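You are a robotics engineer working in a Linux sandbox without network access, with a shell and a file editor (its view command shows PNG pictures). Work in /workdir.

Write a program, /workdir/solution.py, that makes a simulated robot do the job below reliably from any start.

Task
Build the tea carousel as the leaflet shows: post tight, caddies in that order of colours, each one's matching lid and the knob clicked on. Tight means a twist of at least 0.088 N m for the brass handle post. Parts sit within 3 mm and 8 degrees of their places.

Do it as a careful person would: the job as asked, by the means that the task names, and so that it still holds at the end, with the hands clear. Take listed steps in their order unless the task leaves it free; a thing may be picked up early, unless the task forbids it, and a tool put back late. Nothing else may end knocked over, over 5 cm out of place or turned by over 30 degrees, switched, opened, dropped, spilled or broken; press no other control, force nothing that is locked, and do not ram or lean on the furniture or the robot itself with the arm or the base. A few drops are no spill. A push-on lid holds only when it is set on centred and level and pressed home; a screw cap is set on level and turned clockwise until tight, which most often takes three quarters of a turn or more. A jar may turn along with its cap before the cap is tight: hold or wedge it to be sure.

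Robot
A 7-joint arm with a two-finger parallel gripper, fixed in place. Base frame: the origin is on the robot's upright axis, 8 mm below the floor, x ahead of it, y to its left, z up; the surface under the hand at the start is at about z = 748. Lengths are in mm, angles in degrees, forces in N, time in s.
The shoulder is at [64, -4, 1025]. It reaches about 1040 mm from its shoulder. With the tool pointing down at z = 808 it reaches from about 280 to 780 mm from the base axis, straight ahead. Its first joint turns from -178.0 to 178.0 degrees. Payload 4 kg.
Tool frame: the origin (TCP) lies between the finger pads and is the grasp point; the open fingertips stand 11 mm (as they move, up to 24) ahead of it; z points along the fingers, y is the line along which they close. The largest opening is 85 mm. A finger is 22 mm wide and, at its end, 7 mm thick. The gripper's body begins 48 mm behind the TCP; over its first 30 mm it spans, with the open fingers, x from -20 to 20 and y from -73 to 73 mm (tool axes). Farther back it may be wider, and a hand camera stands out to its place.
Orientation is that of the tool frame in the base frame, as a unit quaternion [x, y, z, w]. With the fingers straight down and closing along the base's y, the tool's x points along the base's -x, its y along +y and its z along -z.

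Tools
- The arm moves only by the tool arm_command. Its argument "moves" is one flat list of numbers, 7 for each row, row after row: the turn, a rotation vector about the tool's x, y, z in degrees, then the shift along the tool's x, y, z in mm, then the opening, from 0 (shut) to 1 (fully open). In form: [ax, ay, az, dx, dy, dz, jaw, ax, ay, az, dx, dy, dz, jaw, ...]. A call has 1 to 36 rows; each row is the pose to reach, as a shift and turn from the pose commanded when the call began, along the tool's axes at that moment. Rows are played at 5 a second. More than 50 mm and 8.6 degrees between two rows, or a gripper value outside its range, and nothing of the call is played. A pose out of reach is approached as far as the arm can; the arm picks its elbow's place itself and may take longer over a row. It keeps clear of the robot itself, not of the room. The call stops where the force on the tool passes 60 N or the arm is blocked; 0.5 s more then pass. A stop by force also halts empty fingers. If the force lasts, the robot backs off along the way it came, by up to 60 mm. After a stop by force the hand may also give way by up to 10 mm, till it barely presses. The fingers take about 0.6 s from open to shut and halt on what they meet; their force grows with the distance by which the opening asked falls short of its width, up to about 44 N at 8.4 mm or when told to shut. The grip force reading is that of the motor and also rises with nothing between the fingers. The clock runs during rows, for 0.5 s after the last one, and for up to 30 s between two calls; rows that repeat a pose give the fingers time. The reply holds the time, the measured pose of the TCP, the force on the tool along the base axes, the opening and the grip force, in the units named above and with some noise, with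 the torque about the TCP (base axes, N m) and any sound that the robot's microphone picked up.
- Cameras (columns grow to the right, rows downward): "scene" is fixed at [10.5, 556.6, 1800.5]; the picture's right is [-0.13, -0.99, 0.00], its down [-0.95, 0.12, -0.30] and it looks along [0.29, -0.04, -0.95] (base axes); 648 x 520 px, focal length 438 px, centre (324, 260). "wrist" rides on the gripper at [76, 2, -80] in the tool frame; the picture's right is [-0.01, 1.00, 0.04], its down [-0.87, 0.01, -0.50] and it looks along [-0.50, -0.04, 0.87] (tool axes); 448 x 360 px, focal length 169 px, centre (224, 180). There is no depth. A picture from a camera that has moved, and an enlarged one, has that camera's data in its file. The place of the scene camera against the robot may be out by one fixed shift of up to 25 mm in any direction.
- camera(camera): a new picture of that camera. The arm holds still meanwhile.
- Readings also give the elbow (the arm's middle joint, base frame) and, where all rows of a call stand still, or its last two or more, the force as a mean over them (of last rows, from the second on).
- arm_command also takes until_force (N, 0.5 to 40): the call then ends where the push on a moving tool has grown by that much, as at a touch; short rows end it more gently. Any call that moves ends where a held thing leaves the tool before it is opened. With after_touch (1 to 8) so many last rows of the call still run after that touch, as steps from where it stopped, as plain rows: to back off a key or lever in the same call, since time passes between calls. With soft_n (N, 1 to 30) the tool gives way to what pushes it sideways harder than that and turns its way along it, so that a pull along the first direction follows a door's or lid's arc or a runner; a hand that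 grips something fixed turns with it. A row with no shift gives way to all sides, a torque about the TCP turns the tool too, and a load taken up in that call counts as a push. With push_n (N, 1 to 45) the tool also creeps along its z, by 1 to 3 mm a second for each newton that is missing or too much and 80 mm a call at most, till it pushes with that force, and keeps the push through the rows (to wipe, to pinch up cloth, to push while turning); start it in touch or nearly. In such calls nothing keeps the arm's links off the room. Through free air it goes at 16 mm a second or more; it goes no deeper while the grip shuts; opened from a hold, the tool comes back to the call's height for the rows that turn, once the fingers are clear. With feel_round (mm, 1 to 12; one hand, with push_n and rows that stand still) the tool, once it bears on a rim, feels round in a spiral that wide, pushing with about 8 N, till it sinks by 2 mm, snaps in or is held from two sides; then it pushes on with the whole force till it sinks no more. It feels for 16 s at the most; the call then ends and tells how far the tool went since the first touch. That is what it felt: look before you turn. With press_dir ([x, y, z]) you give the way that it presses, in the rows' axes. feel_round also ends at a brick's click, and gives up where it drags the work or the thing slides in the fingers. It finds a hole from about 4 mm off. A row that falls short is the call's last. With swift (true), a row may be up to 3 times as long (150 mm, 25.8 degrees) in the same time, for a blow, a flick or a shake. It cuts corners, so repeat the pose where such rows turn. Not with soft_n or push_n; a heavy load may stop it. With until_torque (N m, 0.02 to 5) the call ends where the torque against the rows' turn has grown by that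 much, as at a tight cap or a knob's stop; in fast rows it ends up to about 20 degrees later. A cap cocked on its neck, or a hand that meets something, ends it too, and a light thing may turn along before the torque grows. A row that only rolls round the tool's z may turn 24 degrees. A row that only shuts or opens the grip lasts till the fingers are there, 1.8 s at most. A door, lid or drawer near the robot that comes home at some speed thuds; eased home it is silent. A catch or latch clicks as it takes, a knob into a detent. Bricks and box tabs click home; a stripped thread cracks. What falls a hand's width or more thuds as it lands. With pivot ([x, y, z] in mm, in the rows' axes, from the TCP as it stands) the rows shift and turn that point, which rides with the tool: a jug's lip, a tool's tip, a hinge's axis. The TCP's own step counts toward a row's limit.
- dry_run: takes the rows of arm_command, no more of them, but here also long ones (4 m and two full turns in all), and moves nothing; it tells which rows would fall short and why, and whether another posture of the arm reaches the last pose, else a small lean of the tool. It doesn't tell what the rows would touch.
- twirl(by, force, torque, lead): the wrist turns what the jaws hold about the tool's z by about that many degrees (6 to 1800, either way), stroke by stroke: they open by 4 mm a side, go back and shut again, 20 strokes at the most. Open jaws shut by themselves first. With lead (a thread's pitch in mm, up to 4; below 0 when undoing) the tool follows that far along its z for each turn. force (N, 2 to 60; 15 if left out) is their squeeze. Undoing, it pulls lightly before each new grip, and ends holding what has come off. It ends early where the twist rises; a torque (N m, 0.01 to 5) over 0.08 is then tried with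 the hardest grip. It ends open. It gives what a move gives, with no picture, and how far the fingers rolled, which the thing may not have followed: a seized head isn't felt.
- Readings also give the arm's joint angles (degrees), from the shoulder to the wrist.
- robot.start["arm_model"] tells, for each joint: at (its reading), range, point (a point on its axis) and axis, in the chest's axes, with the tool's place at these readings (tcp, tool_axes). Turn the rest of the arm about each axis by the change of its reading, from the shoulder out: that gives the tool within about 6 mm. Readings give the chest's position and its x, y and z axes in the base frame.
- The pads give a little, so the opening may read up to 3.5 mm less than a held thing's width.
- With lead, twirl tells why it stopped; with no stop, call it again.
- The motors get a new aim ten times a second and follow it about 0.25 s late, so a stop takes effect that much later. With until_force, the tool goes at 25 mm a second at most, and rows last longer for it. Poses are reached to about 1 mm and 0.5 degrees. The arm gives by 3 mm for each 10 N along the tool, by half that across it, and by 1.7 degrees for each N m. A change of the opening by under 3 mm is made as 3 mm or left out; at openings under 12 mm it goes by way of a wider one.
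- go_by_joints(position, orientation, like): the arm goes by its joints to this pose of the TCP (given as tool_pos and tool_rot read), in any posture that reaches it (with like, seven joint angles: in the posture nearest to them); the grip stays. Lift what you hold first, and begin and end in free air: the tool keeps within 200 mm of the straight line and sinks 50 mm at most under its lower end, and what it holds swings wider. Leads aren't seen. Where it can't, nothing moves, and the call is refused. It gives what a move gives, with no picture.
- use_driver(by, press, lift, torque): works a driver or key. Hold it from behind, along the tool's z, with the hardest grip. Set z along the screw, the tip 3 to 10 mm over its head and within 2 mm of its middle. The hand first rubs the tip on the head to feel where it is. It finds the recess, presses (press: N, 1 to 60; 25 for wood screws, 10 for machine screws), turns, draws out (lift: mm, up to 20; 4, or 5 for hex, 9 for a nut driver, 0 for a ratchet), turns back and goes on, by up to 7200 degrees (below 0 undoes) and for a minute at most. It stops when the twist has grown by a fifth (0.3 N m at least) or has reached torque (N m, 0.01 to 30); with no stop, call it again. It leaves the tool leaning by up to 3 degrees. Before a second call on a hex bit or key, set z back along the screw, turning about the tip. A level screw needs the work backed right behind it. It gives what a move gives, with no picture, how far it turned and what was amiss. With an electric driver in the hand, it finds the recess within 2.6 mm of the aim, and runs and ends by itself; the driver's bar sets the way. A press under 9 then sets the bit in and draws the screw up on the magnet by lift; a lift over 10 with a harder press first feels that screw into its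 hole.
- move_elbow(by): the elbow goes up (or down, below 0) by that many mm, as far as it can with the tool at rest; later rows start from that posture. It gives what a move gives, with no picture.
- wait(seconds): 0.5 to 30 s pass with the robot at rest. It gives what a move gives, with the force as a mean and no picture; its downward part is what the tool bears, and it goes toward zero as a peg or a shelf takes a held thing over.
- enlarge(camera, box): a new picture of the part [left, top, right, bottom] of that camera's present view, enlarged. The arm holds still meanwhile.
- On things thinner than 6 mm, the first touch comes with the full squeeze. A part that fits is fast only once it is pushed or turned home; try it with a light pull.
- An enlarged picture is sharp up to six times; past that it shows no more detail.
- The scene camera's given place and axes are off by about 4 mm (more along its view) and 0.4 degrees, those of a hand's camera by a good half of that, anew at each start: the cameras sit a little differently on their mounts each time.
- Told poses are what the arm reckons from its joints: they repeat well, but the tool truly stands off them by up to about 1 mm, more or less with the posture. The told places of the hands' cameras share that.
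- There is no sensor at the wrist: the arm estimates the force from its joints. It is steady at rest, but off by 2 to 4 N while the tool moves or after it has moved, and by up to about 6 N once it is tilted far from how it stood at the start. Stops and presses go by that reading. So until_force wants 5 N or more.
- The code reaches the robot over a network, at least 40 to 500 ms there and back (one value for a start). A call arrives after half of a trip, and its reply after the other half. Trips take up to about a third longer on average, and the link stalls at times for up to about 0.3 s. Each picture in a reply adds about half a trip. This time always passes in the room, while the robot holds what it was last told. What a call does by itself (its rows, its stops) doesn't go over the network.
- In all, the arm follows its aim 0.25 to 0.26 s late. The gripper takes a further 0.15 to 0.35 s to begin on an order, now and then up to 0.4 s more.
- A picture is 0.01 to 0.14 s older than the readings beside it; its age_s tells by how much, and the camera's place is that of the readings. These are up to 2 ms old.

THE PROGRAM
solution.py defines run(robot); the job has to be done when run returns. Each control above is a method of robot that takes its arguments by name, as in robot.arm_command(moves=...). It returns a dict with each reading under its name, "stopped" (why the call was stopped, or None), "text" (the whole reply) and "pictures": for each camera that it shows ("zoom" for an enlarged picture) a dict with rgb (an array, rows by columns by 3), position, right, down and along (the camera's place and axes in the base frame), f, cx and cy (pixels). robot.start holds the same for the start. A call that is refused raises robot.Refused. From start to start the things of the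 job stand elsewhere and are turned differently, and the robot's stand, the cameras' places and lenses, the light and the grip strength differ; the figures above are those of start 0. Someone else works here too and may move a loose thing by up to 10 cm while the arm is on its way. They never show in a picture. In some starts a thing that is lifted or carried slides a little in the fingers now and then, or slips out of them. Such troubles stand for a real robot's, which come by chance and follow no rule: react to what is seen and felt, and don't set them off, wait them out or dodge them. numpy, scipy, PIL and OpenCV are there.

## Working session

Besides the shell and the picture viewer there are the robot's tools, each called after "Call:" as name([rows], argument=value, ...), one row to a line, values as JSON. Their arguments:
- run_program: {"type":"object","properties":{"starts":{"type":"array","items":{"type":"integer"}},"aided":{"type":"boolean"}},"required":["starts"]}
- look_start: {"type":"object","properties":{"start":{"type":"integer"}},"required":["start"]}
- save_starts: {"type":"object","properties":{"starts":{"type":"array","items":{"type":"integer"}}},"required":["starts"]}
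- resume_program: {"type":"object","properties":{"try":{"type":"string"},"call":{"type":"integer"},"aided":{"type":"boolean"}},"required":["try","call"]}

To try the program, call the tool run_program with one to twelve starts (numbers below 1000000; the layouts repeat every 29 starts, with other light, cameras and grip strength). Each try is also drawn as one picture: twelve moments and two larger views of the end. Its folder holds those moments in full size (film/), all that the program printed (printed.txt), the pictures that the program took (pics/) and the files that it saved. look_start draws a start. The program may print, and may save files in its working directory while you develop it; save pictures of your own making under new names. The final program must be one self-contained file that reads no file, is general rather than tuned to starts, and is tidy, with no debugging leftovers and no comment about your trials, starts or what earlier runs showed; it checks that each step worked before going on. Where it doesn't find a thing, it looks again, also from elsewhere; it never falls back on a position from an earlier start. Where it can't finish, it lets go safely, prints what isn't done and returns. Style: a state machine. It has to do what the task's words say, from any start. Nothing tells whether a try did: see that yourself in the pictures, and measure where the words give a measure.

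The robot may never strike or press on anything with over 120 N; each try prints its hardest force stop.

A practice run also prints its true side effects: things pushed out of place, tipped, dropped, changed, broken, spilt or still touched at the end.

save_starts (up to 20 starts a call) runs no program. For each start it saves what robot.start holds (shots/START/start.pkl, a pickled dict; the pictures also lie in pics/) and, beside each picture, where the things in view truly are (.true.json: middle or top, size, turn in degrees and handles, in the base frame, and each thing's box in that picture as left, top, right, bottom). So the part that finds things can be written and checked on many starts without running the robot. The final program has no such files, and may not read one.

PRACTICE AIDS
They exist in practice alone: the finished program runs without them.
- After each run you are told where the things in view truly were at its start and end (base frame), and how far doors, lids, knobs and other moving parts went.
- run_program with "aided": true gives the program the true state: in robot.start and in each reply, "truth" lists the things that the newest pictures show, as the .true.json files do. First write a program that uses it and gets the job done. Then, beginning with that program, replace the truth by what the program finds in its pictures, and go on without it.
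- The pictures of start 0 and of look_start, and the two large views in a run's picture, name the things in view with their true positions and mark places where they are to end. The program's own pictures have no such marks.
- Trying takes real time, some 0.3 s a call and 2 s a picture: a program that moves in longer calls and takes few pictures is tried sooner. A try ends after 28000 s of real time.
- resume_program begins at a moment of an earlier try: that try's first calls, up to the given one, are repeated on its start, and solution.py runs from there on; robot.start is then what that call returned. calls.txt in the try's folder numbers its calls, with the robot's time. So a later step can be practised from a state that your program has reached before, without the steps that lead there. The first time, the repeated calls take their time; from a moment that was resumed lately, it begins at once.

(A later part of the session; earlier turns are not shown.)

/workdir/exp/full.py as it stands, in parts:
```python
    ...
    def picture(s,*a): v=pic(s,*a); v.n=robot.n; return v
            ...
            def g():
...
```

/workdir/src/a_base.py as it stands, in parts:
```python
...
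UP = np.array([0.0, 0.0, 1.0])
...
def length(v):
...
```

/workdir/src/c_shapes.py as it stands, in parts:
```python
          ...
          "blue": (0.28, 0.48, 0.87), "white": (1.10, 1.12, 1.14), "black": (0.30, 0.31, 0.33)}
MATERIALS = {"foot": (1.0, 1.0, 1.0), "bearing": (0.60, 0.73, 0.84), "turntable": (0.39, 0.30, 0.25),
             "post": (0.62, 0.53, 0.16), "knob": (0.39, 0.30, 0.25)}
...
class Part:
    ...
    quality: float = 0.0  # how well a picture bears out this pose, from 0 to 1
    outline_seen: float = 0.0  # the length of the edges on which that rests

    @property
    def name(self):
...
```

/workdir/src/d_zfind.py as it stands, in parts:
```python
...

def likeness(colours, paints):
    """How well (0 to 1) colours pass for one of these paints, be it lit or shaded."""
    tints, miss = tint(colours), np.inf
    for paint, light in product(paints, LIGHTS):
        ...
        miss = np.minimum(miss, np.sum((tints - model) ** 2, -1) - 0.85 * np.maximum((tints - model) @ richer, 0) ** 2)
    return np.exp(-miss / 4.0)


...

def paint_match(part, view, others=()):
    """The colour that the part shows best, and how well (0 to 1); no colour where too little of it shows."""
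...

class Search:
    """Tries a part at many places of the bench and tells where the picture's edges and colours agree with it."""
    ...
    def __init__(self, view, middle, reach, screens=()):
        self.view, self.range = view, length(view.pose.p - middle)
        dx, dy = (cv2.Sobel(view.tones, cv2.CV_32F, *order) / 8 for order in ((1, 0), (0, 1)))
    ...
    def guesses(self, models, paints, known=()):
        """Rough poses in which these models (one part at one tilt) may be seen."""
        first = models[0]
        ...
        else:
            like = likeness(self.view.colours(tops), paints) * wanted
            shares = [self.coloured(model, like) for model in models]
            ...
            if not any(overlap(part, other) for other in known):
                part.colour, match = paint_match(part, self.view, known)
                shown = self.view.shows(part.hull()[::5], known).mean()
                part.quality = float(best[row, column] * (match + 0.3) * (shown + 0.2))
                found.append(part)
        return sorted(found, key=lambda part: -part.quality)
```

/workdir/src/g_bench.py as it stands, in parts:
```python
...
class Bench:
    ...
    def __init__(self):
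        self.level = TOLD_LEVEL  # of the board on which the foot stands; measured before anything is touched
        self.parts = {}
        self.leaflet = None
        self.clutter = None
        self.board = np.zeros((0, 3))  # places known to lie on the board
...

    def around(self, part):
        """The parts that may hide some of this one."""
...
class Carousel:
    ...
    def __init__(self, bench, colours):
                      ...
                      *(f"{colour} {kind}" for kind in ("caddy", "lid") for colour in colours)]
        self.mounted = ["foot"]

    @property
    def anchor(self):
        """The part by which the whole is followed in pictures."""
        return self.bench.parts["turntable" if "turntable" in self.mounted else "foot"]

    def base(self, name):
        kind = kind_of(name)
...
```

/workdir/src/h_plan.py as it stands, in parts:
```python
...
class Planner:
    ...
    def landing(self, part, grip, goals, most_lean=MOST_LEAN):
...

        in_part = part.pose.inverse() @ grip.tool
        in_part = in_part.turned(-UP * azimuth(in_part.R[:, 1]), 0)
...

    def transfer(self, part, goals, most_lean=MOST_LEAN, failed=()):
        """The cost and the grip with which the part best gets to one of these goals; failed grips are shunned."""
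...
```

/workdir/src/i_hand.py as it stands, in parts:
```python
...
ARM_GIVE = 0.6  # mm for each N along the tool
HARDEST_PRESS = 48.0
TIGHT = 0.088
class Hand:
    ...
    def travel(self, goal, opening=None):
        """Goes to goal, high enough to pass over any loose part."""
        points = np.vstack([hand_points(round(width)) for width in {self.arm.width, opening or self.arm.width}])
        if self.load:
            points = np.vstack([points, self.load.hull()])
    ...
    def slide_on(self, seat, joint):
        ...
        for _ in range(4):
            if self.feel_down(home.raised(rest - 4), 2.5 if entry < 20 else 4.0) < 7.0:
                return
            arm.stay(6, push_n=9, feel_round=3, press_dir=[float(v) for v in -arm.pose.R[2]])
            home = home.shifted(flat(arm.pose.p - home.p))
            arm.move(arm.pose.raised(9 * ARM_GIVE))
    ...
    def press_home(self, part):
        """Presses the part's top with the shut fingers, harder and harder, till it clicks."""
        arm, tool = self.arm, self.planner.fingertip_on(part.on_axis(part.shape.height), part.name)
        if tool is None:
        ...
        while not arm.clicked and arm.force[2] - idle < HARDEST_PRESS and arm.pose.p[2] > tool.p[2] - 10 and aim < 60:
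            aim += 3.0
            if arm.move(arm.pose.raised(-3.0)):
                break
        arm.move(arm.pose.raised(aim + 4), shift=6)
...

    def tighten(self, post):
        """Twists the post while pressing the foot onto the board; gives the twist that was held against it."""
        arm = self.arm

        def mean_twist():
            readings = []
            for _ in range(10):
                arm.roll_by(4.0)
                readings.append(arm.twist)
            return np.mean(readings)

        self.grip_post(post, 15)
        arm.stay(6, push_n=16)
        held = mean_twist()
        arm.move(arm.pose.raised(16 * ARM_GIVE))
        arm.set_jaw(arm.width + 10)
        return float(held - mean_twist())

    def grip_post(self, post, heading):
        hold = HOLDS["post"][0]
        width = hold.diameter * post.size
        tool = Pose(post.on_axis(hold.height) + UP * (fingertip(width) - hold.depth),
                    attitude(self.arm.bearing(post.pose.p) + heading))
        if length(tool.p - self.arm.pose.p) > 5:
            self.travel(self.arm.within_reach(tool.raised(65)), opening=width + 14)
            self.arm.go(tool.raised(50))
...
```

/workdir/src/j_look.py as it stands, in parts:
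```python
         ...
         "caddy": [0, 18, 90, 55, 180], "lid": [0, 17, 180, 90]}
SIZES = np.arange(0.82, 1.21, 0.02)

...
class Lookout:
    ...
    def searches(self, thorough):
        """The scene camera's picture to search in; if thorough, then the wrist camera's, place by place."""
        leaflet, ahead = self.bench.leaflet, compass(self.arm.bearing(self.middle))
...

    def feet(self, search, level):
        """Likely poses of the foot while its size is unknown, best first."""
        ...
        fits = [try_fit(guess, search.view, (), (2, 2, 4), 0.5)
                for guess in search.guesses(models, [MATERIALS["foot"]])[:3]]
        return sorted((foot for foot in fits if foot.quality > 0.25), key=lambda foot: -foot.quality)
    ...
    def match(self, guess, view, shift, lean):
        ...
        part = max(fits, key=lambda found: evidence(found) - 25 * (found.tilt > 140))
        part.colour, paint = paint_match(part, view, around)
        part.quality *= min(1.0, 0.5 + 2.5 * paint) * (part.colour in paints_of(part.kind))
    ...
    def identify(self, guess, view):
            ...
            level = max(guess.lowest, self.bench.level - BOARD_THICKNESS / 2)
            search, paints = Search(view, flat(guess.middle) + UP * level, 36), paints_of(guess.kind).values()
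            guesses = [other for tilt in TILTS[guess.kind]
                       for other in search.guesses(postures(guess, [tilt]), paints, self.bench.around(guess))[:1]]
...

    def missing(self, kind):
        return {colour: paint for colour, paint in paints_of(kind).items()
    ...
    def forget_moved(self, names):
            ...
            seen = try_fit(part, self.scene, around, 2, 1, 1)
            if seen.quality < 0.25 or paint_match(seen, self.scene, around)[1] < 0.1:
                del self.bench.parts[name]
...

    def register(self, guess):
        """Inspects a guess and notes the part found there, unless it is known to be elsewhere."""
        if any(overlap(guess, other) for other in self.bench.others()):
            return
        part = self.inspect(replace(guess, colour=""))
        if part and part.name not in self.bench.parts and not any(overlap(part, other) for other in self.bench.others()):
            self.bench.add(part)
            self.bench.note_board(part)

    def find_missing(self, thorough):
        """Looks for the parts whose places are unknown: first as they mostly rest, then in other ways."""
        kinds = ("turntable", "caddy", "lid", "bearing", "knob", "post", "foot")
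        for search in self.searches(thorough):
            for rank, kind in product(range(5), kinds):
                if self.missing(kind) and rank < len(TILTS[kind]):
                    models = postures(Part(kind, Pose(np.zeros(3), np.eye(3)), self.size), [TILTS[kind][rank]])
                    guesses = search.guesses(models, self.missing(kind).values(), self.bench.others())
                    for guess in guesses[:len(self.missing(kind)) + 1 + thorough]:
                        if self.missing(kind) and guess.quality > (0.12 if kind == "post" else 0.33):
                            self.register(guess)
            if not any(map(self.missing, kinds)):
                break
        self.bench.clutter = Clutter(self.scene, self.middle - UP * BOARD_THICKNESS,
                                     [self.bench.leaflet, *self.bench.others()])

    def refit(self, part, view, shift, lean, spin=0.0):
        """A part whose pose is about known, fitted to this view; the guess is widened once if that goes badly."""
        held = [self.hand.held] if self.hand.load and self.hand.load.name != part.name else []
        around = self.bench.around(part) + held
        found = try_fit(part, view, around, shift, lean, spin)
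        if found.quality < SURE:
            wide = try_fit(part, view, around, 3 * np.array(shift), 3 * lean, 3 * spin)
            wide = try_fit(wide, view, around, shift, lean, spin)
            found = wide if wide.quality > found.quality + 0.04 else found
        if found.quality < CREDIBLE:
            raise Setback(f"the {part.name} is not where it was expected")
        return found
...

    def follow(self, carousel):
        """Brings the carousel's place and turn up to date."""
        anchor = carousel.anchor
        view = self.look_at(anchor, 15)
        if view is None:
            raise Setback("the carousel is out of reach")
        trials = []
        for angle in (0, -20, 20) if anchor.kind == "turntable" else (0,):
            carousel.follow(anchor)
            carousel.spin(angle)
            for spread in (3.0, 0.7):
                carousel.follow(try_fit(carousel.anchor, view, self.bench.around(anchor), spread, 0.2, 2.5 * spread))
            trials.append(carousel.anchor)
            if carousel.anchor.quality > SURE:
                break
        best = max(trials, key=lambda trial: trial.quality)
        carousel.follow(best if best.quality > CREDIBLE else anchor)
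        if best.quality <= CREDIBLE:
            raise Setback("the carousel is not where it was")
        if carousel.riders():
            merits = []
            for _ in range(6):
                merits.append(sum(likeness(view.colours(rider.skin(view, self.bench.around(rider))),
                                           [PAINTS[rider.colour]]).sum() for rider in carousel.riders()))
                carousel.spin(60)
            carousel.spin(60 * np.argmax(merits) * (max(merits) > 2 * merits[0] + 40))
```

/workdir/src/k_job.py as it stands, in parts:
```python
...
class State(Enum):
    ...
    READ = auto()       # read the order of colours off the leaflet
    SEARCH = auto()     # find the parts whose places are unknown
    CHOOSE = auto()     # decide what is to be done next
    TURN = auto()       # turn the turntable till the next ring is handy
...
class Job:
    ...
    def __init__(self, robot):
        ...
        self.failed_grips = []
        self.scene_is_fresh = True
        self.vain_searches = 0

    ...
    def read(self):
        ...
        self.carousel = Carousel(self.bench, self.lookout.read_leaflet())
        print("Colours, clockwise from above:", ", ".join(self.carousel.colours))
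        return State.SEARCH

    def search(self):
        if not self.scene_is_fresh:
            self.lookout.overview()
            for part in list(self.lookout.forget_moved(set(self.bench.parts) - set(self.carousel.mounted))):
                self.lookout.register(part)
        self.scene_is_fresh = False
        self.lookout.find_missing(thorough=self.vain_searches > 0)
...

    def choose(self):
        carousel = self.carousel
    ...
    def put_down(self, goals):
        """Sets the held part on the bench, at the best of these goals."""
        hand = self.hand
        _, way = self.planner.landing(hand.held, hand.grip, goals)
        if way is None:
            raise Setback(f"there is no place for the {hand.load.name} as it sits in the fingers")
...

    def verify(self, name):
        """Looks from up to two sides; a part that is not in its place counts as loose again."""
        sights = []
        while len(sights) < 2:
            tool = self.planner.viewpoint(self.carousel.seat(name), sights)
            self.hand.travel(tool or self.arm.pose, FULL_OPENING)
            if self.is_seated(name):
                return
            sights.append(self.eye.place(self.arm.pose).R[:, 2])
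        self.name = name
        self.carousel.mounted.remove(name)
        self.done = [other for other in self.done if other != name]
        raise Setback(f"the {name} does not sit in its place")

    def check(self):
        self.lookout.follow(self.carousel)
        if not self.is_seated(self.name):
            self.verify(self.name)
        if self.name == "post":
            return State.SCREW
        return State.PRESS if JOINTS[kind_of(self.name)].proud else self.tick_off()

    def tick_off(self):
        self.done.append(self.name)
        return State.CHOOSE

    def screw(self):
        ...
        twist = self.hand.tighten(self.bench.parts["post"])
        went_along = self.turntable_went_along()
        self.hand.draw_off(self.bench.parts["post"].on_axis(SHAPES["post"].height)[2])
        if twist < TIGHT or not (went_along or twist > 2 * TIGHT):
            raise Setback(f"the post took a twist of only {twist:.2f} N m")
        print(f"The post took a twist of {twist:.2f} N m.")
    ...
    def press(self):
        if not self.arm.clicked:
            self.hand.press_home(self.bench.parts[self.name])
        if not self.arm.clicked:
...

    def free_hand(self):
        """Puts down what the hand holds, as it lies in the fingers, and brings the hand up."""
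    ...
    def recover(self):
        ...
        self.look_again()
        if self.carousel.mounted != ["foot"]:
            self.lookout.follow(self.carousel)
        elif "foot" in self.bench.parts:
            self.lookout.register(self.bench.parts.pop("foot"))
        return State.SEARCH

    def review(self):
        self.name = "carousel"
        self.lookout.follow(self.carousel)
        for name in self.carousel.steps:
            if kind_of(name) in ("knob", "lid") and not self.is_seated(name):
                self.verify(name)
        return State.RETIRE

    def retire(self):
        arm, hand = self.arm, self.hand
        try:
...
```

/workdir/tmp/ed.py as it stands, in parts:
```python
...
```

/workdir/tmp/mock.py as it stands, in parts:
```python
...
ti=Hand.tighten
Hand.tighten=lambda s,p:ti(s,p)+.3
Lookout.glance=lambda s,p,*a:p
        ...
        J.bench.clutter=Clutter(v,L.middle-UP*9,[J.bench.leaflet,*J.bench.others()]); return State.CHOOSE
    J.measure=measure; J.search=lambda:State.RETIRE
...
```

```bash
cd /workdir
python3 - <<'E'
exec(open('tmp/ed.py').read())
H='src/i_hand.py'; P='src/h_plan.py'; L='src/j_look.py'; K='src/k_job.py'; G='src/g_bench.py'; C='src/c_shapes.py'; F='src/d_zfind.py'
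sub(H,'''        points = np.vstack([hand_points(round(width)) for width in {self.arm.width, opening or self.arm.width}])
''','''        widths = [self.arm.width] if opening is None else np.linspace(self.arm.width, min(opening, FULL_OPENING), 3)
        points = np.vstack([hand_points(round(width)) for width in widths])
''')
sub(H,'HARDEST_PRESS = 48.0','HARDEST_PRESS = 53.0')
sub(H,'''            aim += 3.0
            if arm.move(arm.pose.raised(-3.0)):
''','''            step = 3.0 if arm.force[2] - idle < 38 else 1.5
            aim += step
            if arm.move(arm.pose.raised(-step)):
''')
sub(H,'''            if self.feel_down(home.raised(rest - 4), 2.5 if entry < 20 else 4.0) < 7.0:
                return
''','''            self.feel_down(home.raised(rest - 4), 2.5 if entry < 20 else 4.0)
            if arm.pose.p[2] - home.p[2] < max(5.5, entry / 7):
                return
''')
between(H,'    def tighten(','    def grip_post','''    def tighten(self, post):
        """Twists the post, pressing the foot onto the board till it holds against that; gives the twist."""
        arm = self.arm

        def mean_twist():
            readings = []
            for _ in range(10):
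                arm.roll_by(3.5)
                readings.append(arm.twist)
            return np.mean(readings)

        self.grip_post(post, 70)
        arm.set_jaw(arm.width + 10)
        idle = mean_twist()
        arm.set_jaw(0)
        for push in (6, 14, 22):
            arm.stay(6, push_n=push)
            twist = float(mean_twist() - idle)
            if twist > 3 * TIGHT:
                break
        arm.move(arm.pose.raised(push * ARM_GIVE))
        arm.set_jaw(arm.width + 10)
        return twist

''')
sub(K,'''        went_along = self.turntable_went_along()
        self.hand.draw_off(self.bench.parts["post"].on_axis(SHAPES["post"].height)[2])
        if twist < TIGHT or not (went_along or twist > 2 * TIGHT):
''','''        self.hand.draw_off(self.bench.parts["post"].top[2])
        if twist < 1.5 * TIGHT:
''')
sub(C,'''    @property
    def lowest(self):''','''    @property
    def top(self):
        return self.on_axis(self.shape.height)

    @property
    def lowest(self):''')
sub(H,'part.on_axis(part.shape.height)','part.top')
between(P,'''        in_part = part.pose.inverse() @ grip.tool''','    def transfer','''        def surcharge(way):
            goal, tool = way
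            lowest_tool = tool.raised(max(0, 6 - tip_height(*way)))
            return self.bench.crowding(lowest_tool, grip.width + RELEASE_PLAY, [part.name]) + 4 * self.hidden(*way)

        in_part = part.pose.inverse() @ grip.tool
        in_part = in_part.turned(-UP * azimuth(in_part.R[:, 1]), 0)
        options = []
        for (rank, goal), roll in product(enumerate(goals), range(0, 360, 15)):
            tool = goal.pose @ in_part.turned(UP * roll, 0)
            drop = max(0.0, -2.5 - tip_height(goal, tool))
            if lean_of(tool) < most_lean and abs(tool.R[2, 1]) < 0.2 and drop < 5:
                options.append((self.effort(tool) + 0.1 * rank + 3 * drop, (goal, tool)))
        return cheapest(options, surcharge)

    def hidden(self, part, tool):
        """The share of a part that taller ones hide from the wrist camera while the tool hovers over this pose."""
        hull, eye = part.hull()[::7], self.eye.place(tool.raised(30)).p
        return sum(other.hides(hull, eye).mean() for other in self.bench.around(part) if other.top[2] > part.top[2] + 20)

''')
# colours
sub(C,'''MATERIALS = {''','''TIN_PAINTS = {"red": (0.78, 0.29, 0.24), "yellow": (0.98, 0.78, 0.24), "green": (0.35, 0.53, 0.33),
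              "blue": (0.33, 0.42, 0.68), "white": (1.00, 1.00, 0.96), "black": (0.29, 0.26, 0.20)}
MATERIALS = {''')
sub(C,'''    outline_seen: float = 0.0  # the length of the edges on which that rests
''','''    outline_seen: float = 0.0  # the length of the edges on which that rests
    shade: tuple = None  # its colour as that picture shows it
''')
sub(F,'''def likeness(colours, paints):
    """How well (0 to 1) colours pass for one of these paints, be it lit or shaded."""
''','''def mismatch(colours, paints):
    """How far colours are from the nearest of these paints, be it lit or shaded."""
''')
sub(F,'''    return np.exp(-miss / 4.0)
''','''    return np.sqrt(miss)


def likeness(colours, paints):
    """How well (0 to 1) colours pass for one of these paints."""
    return np.exp(-mismatch(colours, paints) ** 2 / 4.0)
''')
between(F,'def paint_match(','class Search','''def painted(part, view, others=()):
    """The part with the colour that it shows best, and how well (0 to 1); no colour where too little of it shows."""
    colours, paints = view.colours(part.skin(view, others)), paints_of(part.kind)
    if len(colours) < 14:
        return replace(part, colour=""), 0.5 if part.kind == "caddy" else 0.0
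    shade = np.median(colours, 0)
    colour = min(paints, key=lambda name: mismatch(shade, [paints[name]]))
    return replace(part, colour=colour, shade=tuple(shade)), float(likeness(colours, [paints[colour]]).mean())


def paints_of(kind):
    return {"caddy": TIN_PAINTS, "lid": PAINTS}.get(kind) or {"": MATERIALS[kind]}


''')
sub(F,'part.colour, match = paint_match(part, self.view, known)','part, match = painted(part, self.view, known)')
sub(L,'part.colour, paint = paint_match(part, view, around)','part, paint = painted(part, view, around)')
sub(L,'paint_match(seen, self.scene, around)','painted(seen, self.scene, around)')
# mounted list lives on the bench
sub(G,'''        self.parts = {}
''','''        self.parts = {}
        self.mounted = ["foot"]
''')
sub(G,'''    def around(self, part):''','''    def loose(self):
        return self.others(*self.mounted)

    def clashes(self, part):
        """Whether the part cannot be there, for the others that are."""
        fixed = [other for other in self.others() if other.name in self.mounted]
        return (any(overlap(part, other) for other in self.loose())
                or any(other.distance(part.hull()).min() < -3.5 for other in fixed))

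    def missing(self, kind):
        """The colours, with their paints, in which no part of this kind is known."""
        return {colour: paint for colour, paint in paints_of(kind).items()
                if f"{colour} {kind}".strip() not in self.parts}

    def admit(self, new):
        """Notes a part that was found, and shares out the colours anew: each occurs once in each kind."""
        if not self.missing(new.kind) or self.clashes(new):
            return
        old = [part for part in self.loose() if part.kind == new.kind and part.shade]
        paints, colours = paints_of(new.kind), [part.colour for part in old] + list(self.missing(new.kind))
        costs = np.array([[mismatch(part.shade, [paints[colour]]) - mismatch(part.shade, paints.values())
                           for colour in colours] for part in (*old, new)])
        chosen = linear_sum_assignment(costs)
        if costs[chosen].max() < 1.5:
            for part in old:
                del self.parts[part.name]
            for part, index in zip((*old, new), chosen[1]):
                self.add(replace(part, colour=colours[index]))
            self.note_board(new)

    def around(self, part):''')
sub(G,'''        self.mounted = ["foot"]

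    @property''','''        self.mounted = bench.mounted

    @property''')
between(L,'    def missing(','    def refit(','''    def register(self, guess):
        """Inspects a guess and notes the part found there."""
        if not any(overlap(guess, other) for other in self.bench.loose()):
            part = self.inspect(replace(guess, colour=""))
            if part:
                self.bench.admit(part)

    def find_moved(self):
        """Looks again at the loose parts that the scene camera no longer shows in their places."""
        self.overview()
        moved = []
        for part in self.bench.loose():
            seen = try_fit(part, self.scene, self.bench.around(part), 2, 1, 1)
            if seen.quality < 0.25 or painted(seen, self.scene, self.bench.around(part))[1] < 0.1:
                moved.append(self.bench.parts.pop(part.name))
        for part in moved:
            self.register(part)

    def find_missing(self, thorough):
        """Looks for the parts whose places are unknown: first as they mostly rest, then in other ways."""
        kinds, missing = ("turntable", "caddy", "lid", "bearing", "knob", "post", "foot"), self.bench.missing
        for search in self.searches(thorough):
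            for rank, kind in product(range(5), kinds):
                if missing(kind) and rank < len(TILTS[kind]):
                    models = postures(Part(kind, Pose(np.zeros(3), np.eye(3)), self.size), [TILTS[kind][rank]])
                    known = self.bench.others() if search.level < self.bench.level else self.bench.loose()
                    guesses = search.guesses(models, missing(kind), known)
                    for guess in guesses[:len(missing(kind)) + 1 + thorough]:
                        if missing(kind) and guess.quality > (0.15 if kind == "post" else 0.33):
                            self.register(guess)
            if not any(map(missing, kinds)):
                break
        self.bench.clutter = Clutter(self.scene, self.middle - UP * BOARD_THICKNESS,
                                     [self.bench.leaflet, *self.bench.others()])

''')
between(L,'''        """The scene camera's picture to search in;''','    def feet(','''        """The scene camera's picture to search in; if thorough, then the wrist camera's, of carousel and bench."""
        leaflet, ahead = self.bench.leaflet, compass(self.arm.bearing(self.middle))
        screens = [replace(leaflet, pose=leaflet.pose.shifted(leaflet.pose.R[:, 1] * 75))] if leaflet else []

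        def on_bench(view, place, reach):
            search = Search(view, place, reach, screens)
            search.open &= np.linalg.norm((search.places - self.arm.shoulder)[..., :2], axis=2) > NEAREST
            return search

        middle = flat(self.middle) + UP * (self.bench.level - BOARD_THICKNESS / 2)
        yield on_bench(self.scene, middle, 560)
        if not thorough:
            return
        foot, sights = self.bench.parts.get("foot"), []
        for view in (self.look_at(foot, 50, sights) for _ in range(2) if foot):
            if view:
                sights.append(view.pose.R[:, 2])
                for height in (42, 95) if "turntable" in self.bench.mounted else (18,):
                    yield Search(view, foot.on_axis(height), 105)
        for along, out in product((0, 180, 360, -180, -360), (-100, 70)):
            place = middle + np.cross(ahead, UP) * along + ahead * out
            view = self.look_at(Part("plate", Pose(place, np.eye(3)), 1.5), 25)
            if view:
                yield on_bench(view, place, 140)

''')
sub(L,'SIZES = np.arange','NEAREST = 285.0  # from the shoulder\'s axis; nearer than that is the robot\'s own stand\nSIZES = np.arange')
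sub(F,'''        self.view, self.range = view, length(view.pose.p - middle)''','''        self.view, self.level, self.range = view, middle[2], length(view.pose.p - middle)''')
sub(F,'''        """Rough poses in which these models (one part at one tilt) may be seen."""''','''        """Rough poses in which these models (one part at one tilt) may be seen in one of these named paints."""''')
sub(F,'like = likeness(self.view.colours(tops), paints) * wanted','like = likeness(self.view.colours(tops), paints.values()) * wanted')
sub(F,'''                part.quality = float(best[row, column] * (match + 0.3) * (shown + 0.2))
''','''                unwanted = part.colour not in ("", *paints)
                part.quality = float(best[row, column] * (match / (1 + unwanted) + 0.3) * (shown + 0.2))
''')
sub(L,'search.guesses(models, [MATERIALS["foot"]])','search.guesses(models, paints_of("foot"))')
sub(L,', paints_of(guess.kind).values()\n',', paints_of(guess.kind)\n')
between(K,'    def search(','    def choose','''    def search(self):
        self.lookout.find_moved()
        self.lookout.find_missing(thorough=self.vain_searches > 0)
        return State.CHOOSE

''')
sub(K,'''        print("Colours, clockwise from above:", ", ".join(self.carousel.colours))
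        return State.SEARCH
''','''        print("Colours, clockwise from above:", ", ".join(self.carousel.colours))
        return State.SURVEY

    def survey(self):
        self.lookout.find_missing(thorough=False)
        return State.SEARCH
''')
sub(K,'''    SEARCH = auto()     # find the parts whose places are unknown
''','''    SURVEY = auto()     # find the parts
    SEARCH = auto()     # find the parts that have moved or are still missing
''')
sub(K,'''        self.scene_is_fresh = True
''','')
sub(K,'''        hand = self.hand
        if hand.has_hold and''','''        hand = self.hand
        self.arm.stay(4)
        if hand.has_hold and''')
between(K,'    def verify(','    def tick_off','''    def verify(self, name):
        """Whether the part sits in its place, as seen from here or else from one of two other sides."""
        sights = []
        while not self.is_seated(name):
            if len(sights) == 2:
                return False
            self.hand.travel(self.planner.viewpoint(self.carousel.seat(name), sights) or self.arm.pose, FULL_OPENING)
            sights.append(self.eye.place(self.arm.pose).R[:, 2])
        return True

    def redo(self, name, why):
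        """Counts a mounted part as loose again."""
        self.name = name
        self.carousel.mounted.remove(name)
        self.done = [other for other in self.done if other != name]
        raise Setback(f"the {name} {why}")

    def check(self):
        self.lookout.follow(self.carousel)
        if not self.verify(self.name):
            self.redo(self.name, "does not sit in its place")
        if self.name == "post":
            return State.SCREW
        return State.PRESS if JOINTS[kind_of(self.name)].proud else self.tick_off()

''')
between(K,'''        if not self.arm.clicked:
            self.hand.press_home''','    def free_hand','''        for _ in range(2):
            if not self.arm.clicked:
                self.hand.press_home(self.bench.parts[self.name])
                self.lookout.follow(self.carousel)
        if not self.arm.clicked:
            self.redo(self.name, "did not click on")
        return self.tick_off()

''')
between(K,'''        if self.carousel.mounted != ["foot"]:''','    def retire','''        if self.carousel.mounted != ["foot"]:
            self.lookout.follow(self.carousel)
        elif "foot" in self.bench.parts:
            self.lookout.register(self.bench.parts.pop("foot"))
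        for rider in self.carousel.riders():
            if f"{rider.colour} lid" not in self.carousel.mounted and not self.verify(rider.name):
                self.redo(rider.name, "has left its ring")
        return State.SEARCH

    def review(self):
        self.name = "carousel"
        self.lookout.follow(self.carousel)
        self.done = [name for name in self.done if kind_of(name) not in ("knob", "lid") or self.verify(name)]
        return State.RETIRE

''')
E
grep -n "paint_match\|self.missing\|forget_moved" src/*.py | grep -v g_bench; cat tmp/t13.py
```

```text
exec(open('/workdir/tmp/data.py').read())
import time
def near(T,p):
    n=min(T,key=lambda n:length(np.array(T[n]['centre'])-p.middle)); d=length(np.array(T[n]['centre'])-p.middle); return n,d
for i in map(int,sys.argv[1:]):
    T,foot,view=cached(i); v=view(0); v.white=np.percentile(sample(v.rgb,v.project(foot.skin(v))),65,axis=0)
    known=[foot]; t=time.time(); L=Leaflet.find(v,foot.pose.p-UP*9,azimuth(foot.pose.p-[60,0,0])); S=Search(v,foot.pose.p-UP*4,520,[replace(L,pose=L.pose.shifted(L.pose.R[:,1]*50))]); print(''.join(c[-1] for c in L.read(v)),L.dbg[2].min(),end=' '); print(i,end=':')
    for kind,tilt,n in(('turntable',[0],1),('caddy',[0],6),('lid',[0],6),('bearing',[0],1),('knob',[0],1),('post',[95],1),('caddy',[20],1.5),('caddy',[90],1.5),('caddy',[55],1.5)):
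        t=time.time(); paints=[MATERIALS[kind]] if n==1 else [c for k,c in PAINTS.items() if k+' '+kind not in [q.name for q in known]]
        if not paints: continue
        G=S.guesses(postures(Part(kind,foot.pose,foot.size),tilt),paints,known)[:int(n+1)]; o=[]
        for g in G:
            f=fit(g,[v],(3,3,4),1 if kind=='turntable' else 7,3); nm,d=near(T,f); ok=nm.endswith(kind) and d<12
            if f.name=='black lid' and d>25 and g.quality>.6: ok=True; nm=f.name
            o.append(f"{'' if ok else '!'}{g.quality*100:.0f}"+(f"/{f.quality*100:.0f}/t{f.tilt:.0f}" if tilt[0] else '')+('' if ok or d>25 else '@'+nm.replace(' ','_')))
            if ok and not any(overlap(f,k) for k in known): known.append(replace(f,colour=nm.split()[0] if ' ' in nm else ''))
        print(' ',kind[:4],f'{time.time()-t:.0f}s',*o,end=' |')
    print(flush=True); pickle.dump([(k.kind,k.pose.p,k.pose.R,k.size,k.colour) for k in known],open(f'/workdir/tmp/k{i}.pkl','wb'))
```

```bash
cd /workdir && python3 - <<'E'
exec(open('tmp/ed.py').read())
L='src/j_look.py'; K='src/k_job.py'
between(L,'    def follow(self, carousel):',None,'''    def follow(self, carousel):
        """Brings the carousel's place and turn up to date, also where it has been pushed a good way."""
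        anchor = carousel.anchor
        if self.fit_carousel(carousel):
            return
        search = Search(self.eye.picture(anchor.hull(), 110), anchor.pose.p, 120)
        rim = Part("foot" if anchor.kind == "foot" else "plate", Pose(np.zeros(3), np.eye(3)), anchor.size)
        place = search.places.reshape(-1, 3)[search.merit(rim, search.open).argmax()]
        carousel.follow(anchor.at(Pose(place, anchor.pose.R)))
        if not self.fit_carousel(carousel):
            carousel.follow(anchor)
            raise Setback("the carousel is not where it was")

    def fit_carousel(self, carousel):
        """Fits the carousel to a close picture; tells whether that worked."""
        anchor = carousel.anchor
        view = self.look_at(anchor, 15)
        if view is None:
            return False
        trials = []
        for angle in (0, -20, 20) if anchor.kind == "turntable" else (0,):
            carousel.follow(anchor)
            carousel.spin(angle)
            for spread in (3.0, 0.7):
                carousel.follow(try_fit(carousel.anchor, view, self.bench.around(anchor), spread, 0.2, 2.5 * spread))
            trials.append(carousel.anchor)
            if carousel.anchor.quality > SURE:
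                break
        best = max(trials, key=lambda trial: trial.quality)
        carousel.follow(best if best.quality > CREDIBLE else anchor)
        if best.quality > CREDIBLE and carousel.riders():
            self.tell_rings_apart(carousel, view)
        return best.quality > CREDIBLE

    def tell_rings_apart(self, carousel, view):
        """The rings are alike, so only the colours on them tell by which sixth the turntable is turned."""
        merits = []
        for _ in range(6):
            merits.append(sum(likeness(view.colours(rider.skin(view, self.bench.around(rider))),
                                       [paints_of(rider.kind)[rider.colour]]).sum() for rider in carousel.riders()))
            carousel.spin(60)
        carousel.spin(60 * np.argmax(merits) * (max(merits) > 2 * merits[0] + 40))
''')
sub(K,'''        if self.carousel.mounted != ["foot"]:
            self.lookout.follow(self.carousel)
        elif "foot" in self.bench.parts:
            self.lookout.register(self.bench.parts.pop("foot"))
''','''        if "foot" in self.bench.parts:
            self.lookout.follow(self.carousel)
''')
sub('tmp/mock.py','J.search=lambda:State.RETIRE','J.search=lambda:State.RETIRE; Lookout.fit_carousel=None')
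sub('tmp/mock.py','Hand.tighten=lambda s,p:ti(s,p)+.3','Hand.tighten=lambda s,p:ti(s,p)+.3')
E
cat > tmp/t25.py <<'E'
# scene search with a truthful inspector
exec(open('/workdir/tmp/data.py').read())
import time
for i in map(int,sys.argv[1:]):
    T,foot,v,known=setup(i); L=Lookout.__new__(Lookout); L.arm=FakeArm(); L.bench=B=Bench(); L.scene=v; L.middle=foot.pose.p; L.size=foot.size; B.level=foot.pose.p[2]; B.add(foot)
    B.leaflet=Leaflet.find(v,foot.pose.p-UP*9,azimuth(foot.pose.p-[60,0,0])); o=[]; t0=time.time()
    def inspect(g):
        for k in known:
            if k.kind==g.kind and length(k.middle-g.middle)<20:
                if g.quality<.5: o.append(f'{k.name}:{g.quality:.2f}')
                return replace(k,shade=tuple(np.array(paints_of(k.kind)[k.colour])*.9))
        n=min(T,key=lambda n:length(np.array(T[n]['centre'])-g.middle)); d=length(np.array(T[n]['centre'])-g.middle)
        o.append(f"!{g.kind}{g.tilt:.0f}:{g.quality:.2f}"+('@'+n if d<30 else ''))
    L.inspect=inspect; L.find_missing(False)
    print(i,f'{time.time()-t0:.0f}s',*o,'MISSING',[c+' '+k for k in TILTS for c in B.missing(k)],flush=True)
E
cat tmp/par; export OMP_NUM_THREADS=1; tmp/par tmp/t25.py
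```

```text
#!/bin/bash
export OMP_NUM_THREADS=1 OPENBLAS_NUM_THREADS=1; cd /workdir; (python3 $1 0 1 2 3 4 5 6 > tmp/o1 2>&1 & python3 $1 7 8 9 10 11 12 15 > tmp/o2 2>&1; wait); cat tmp/o1 tmp/o2
0 21s !caddy0:0.59@red caddy !caddy0:0.54 post:0.32 !caddy18:0.36@red caddy MISSING ['red caddy']
1 8s red lid:0.47 post:0.28 MISSING []
2 8s post:0.40 MISSING []
3 23s !caddy0:0.73 !caddy0:0.60@blue lid post:0.34 MISSING ['green caddy']
4 9s post:0.35 !lid17:0.35@red lid MISSING ['red lid']
5 7s post:0.33 MISSING []
6 8s post:0.29 MISSING []
7 18s !caddy0:0.58@red lid !caddy0:0.52@blue lid post:0.49 MISSING []
8 47s !caddy0:0.64@green lid !caddy0:0.53@blue lid !caddy0:0.51 post:0.34 !caddy18:0.46@white caddy !caddy18:0.41 !caddy18:0.38@red caddy MISSING []
9 20s !caddy0:0.54@white lid !caddy0:0.51 post:0.39 MISSING []
10 8s !caddy0:0.60@green lid yellow caddy:0.46 post:0.34 MISSING []
11 22s !caddy0:0.60@blue lid !caddy0:0.57@green lid yellow lid:0.48 post:0.23 !caddy18:0.38 MISSING ['red caddy']
12 8s post:0.48 MISSING []
15 9s post:0.38 MISSING []
```

```bash
cd /workdir && cat > tmp/t26.py <<'E'
exec(open('/workdir/tmp/data.py').read())
ims=[]
for i,n in((3,'green caddy'),(11,'red caddy')):
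    T,foot,v,known=setup(i); print(T[n],[k.name for k in known if k.kind=='caddy']); c=np.array(T[n]['centre']); u=v.project(c).astype(int)
    L=Leaflet.find(v,foot.pose.p-UP*9,azimuth(foot.pose.p-[60,0,0])); print('in leaflet frame',L.pose.inward(c).round(), 'slope',angle_between(L.pose.R[:,2],UP))
    im=np.clip(v.rgb,0,255).astype('u1')
    for sh,col in((0,(0,255,0)),(75,(255,0,255))):
        q=v.project(replace(L,pose=L.pose.shifted(L.pose.R[:,1]*sh)).hull()).astype(np.int32); cv2.line(im,tuple(q[0]),tuple(q[2]),col)
    ims.append(cv2.resize(im[u[1]-110:u[1]+110,u[0]-130:u[0]+130],None,fx=2.2,fy=2.2,interpolation=cv2.INTER_CUBIC))
    S=Search(v,flat(c)+UP*(foot.pose.p[2]-4.5),40)
    for t in TILTS['caddy']:
        print(t,[(round(g.quality,2),g.colour,round(length(g.middle-c))) for g in S.guesses(postures(Part('caddy',foot.pose,foot.size),[t]),{n.split()[0]:TIN_PAINTS[n.split()[0]]},known)[:2]])
montage(ims,2,'a.png')
E
export OMP_NUM_THREADS=1; python3 tmp/t26.py
```

```text
{'name': 'green tea caddy', 'centre': [460.0, 658.0, 764.0], 'size': [42.0, 42.0, 57.0], 'yaw': -90.0, 'tilt': 55, 'foot_top_z': [724.0, 805.0]} ['yellow caddy', 'red caddy', 'white caddy', 'black caddy', 'blue caddy', 'green caddy']
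in leaflet frame [269.  17.  34.] slope 61.0
0 []
18 [(0.07, 'white', 39)]
90 []
55 []
180 []
{'name': 'red tea caddy', 'centre': [526.0, 658.0, 752.0], 'size': [42.0, 42.0, 57.0], 'yaw': 131.0, 'tilt': 90, 'foot_top_z': [729.0, 776.0]} ['white caddy', 'yellow caddy', 'black caddy', 'blue caddy', 'green caddy', 'red caddy']
in leaflet frame [183.  -3.  44.] slope 59.00000000000001
0 []
18 [(0.08, '', 42)]
90 []
55 []
180 []
```

View /workdir/tmp/a.png

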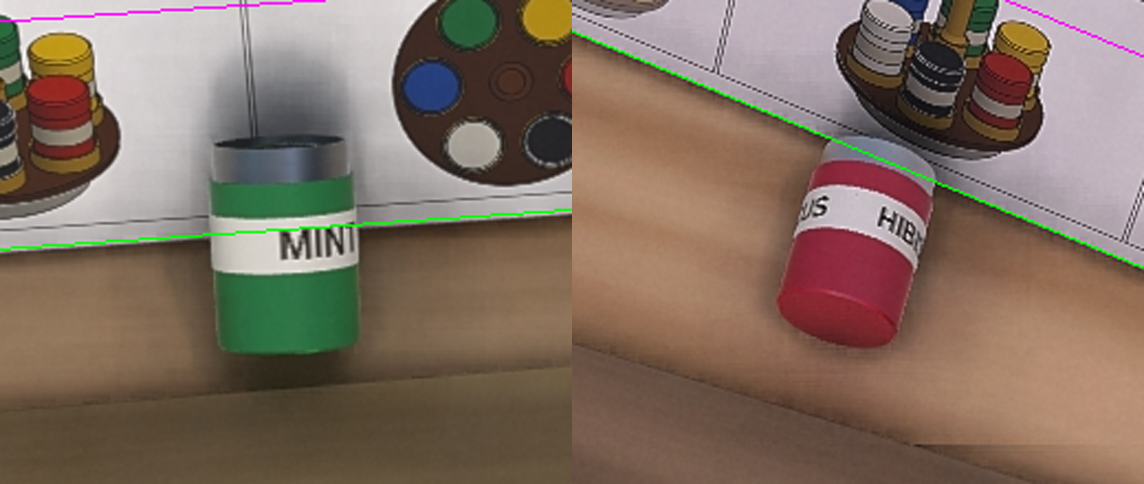

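```bash
cd /workdir && wc -l src/*.py && ls exp tmp
```

```text
   136 src/a_base.py
   134 src/b_arm.py
   248 src/c_shapes.py
   174 src/d_view.py
   144 src/d_zfind.py
    59 src/e_eye.py
   116 src/f_leaflet.py
   180 src/g_bench.py
   192 src/h_plan.py
   179 src/i_hand.py
   306 src/j_look.py
   371 src/k_job.py
  2239 total
exp:
dev.py
e1.py
e2.py
e3.py
e4.py
e5.py
e6.py
e7.py
full.py
h.py
s1.py
stop1.py

tmp:
a.png
b.png
cal0.pkl
cal1.pkl
cal10.pkl
cal11.pkl
cal12.pkl
cal15.pkl
cal2.pkl
cal3.pkl
cal4.pkl
cal5.pkl
cal6.pkl
cal7.pkl
cal8.pkl
cal9.pkl
calls
col.pkl
colours.pkl
d0.pkl
d1.pkl
d10.pkl
d11.pkl
d12.pkl
d15.pkl
d2.pkl
d3.pkl
d4.pkl
d5.pkl
d6.pkl
d7.pkl
d8.pkl
d9.pkl
data.py
dump.py
ed.py
fits.pkl
k0.pkl
k1.pkl
k10.pkl
k11.pkl
k12.pkl
k15.pkl
k2.pkl
k3.pkl
k4.pkl
k5.pkl
k6.pkl
k7.pkl
k8.pkl
k9.pkl
lg
lib.py
m0.png
m12.png
m6.png
m7.txt
mock.py
mont.py
moved.py
o1
o2
par
pv.py
say
t1.py
t10.py
t11.py
t12.py
t13.py
t14.py
t15.py
t16.py
t17.py
t18.py
t19.py
t2.py
t20.py
t21.py
t22.py
t23.py
t24.py
t25.py
t26.py
t3.py
t4.py
t5.py
t6.py
t7.py
t8.py
t9.py
```

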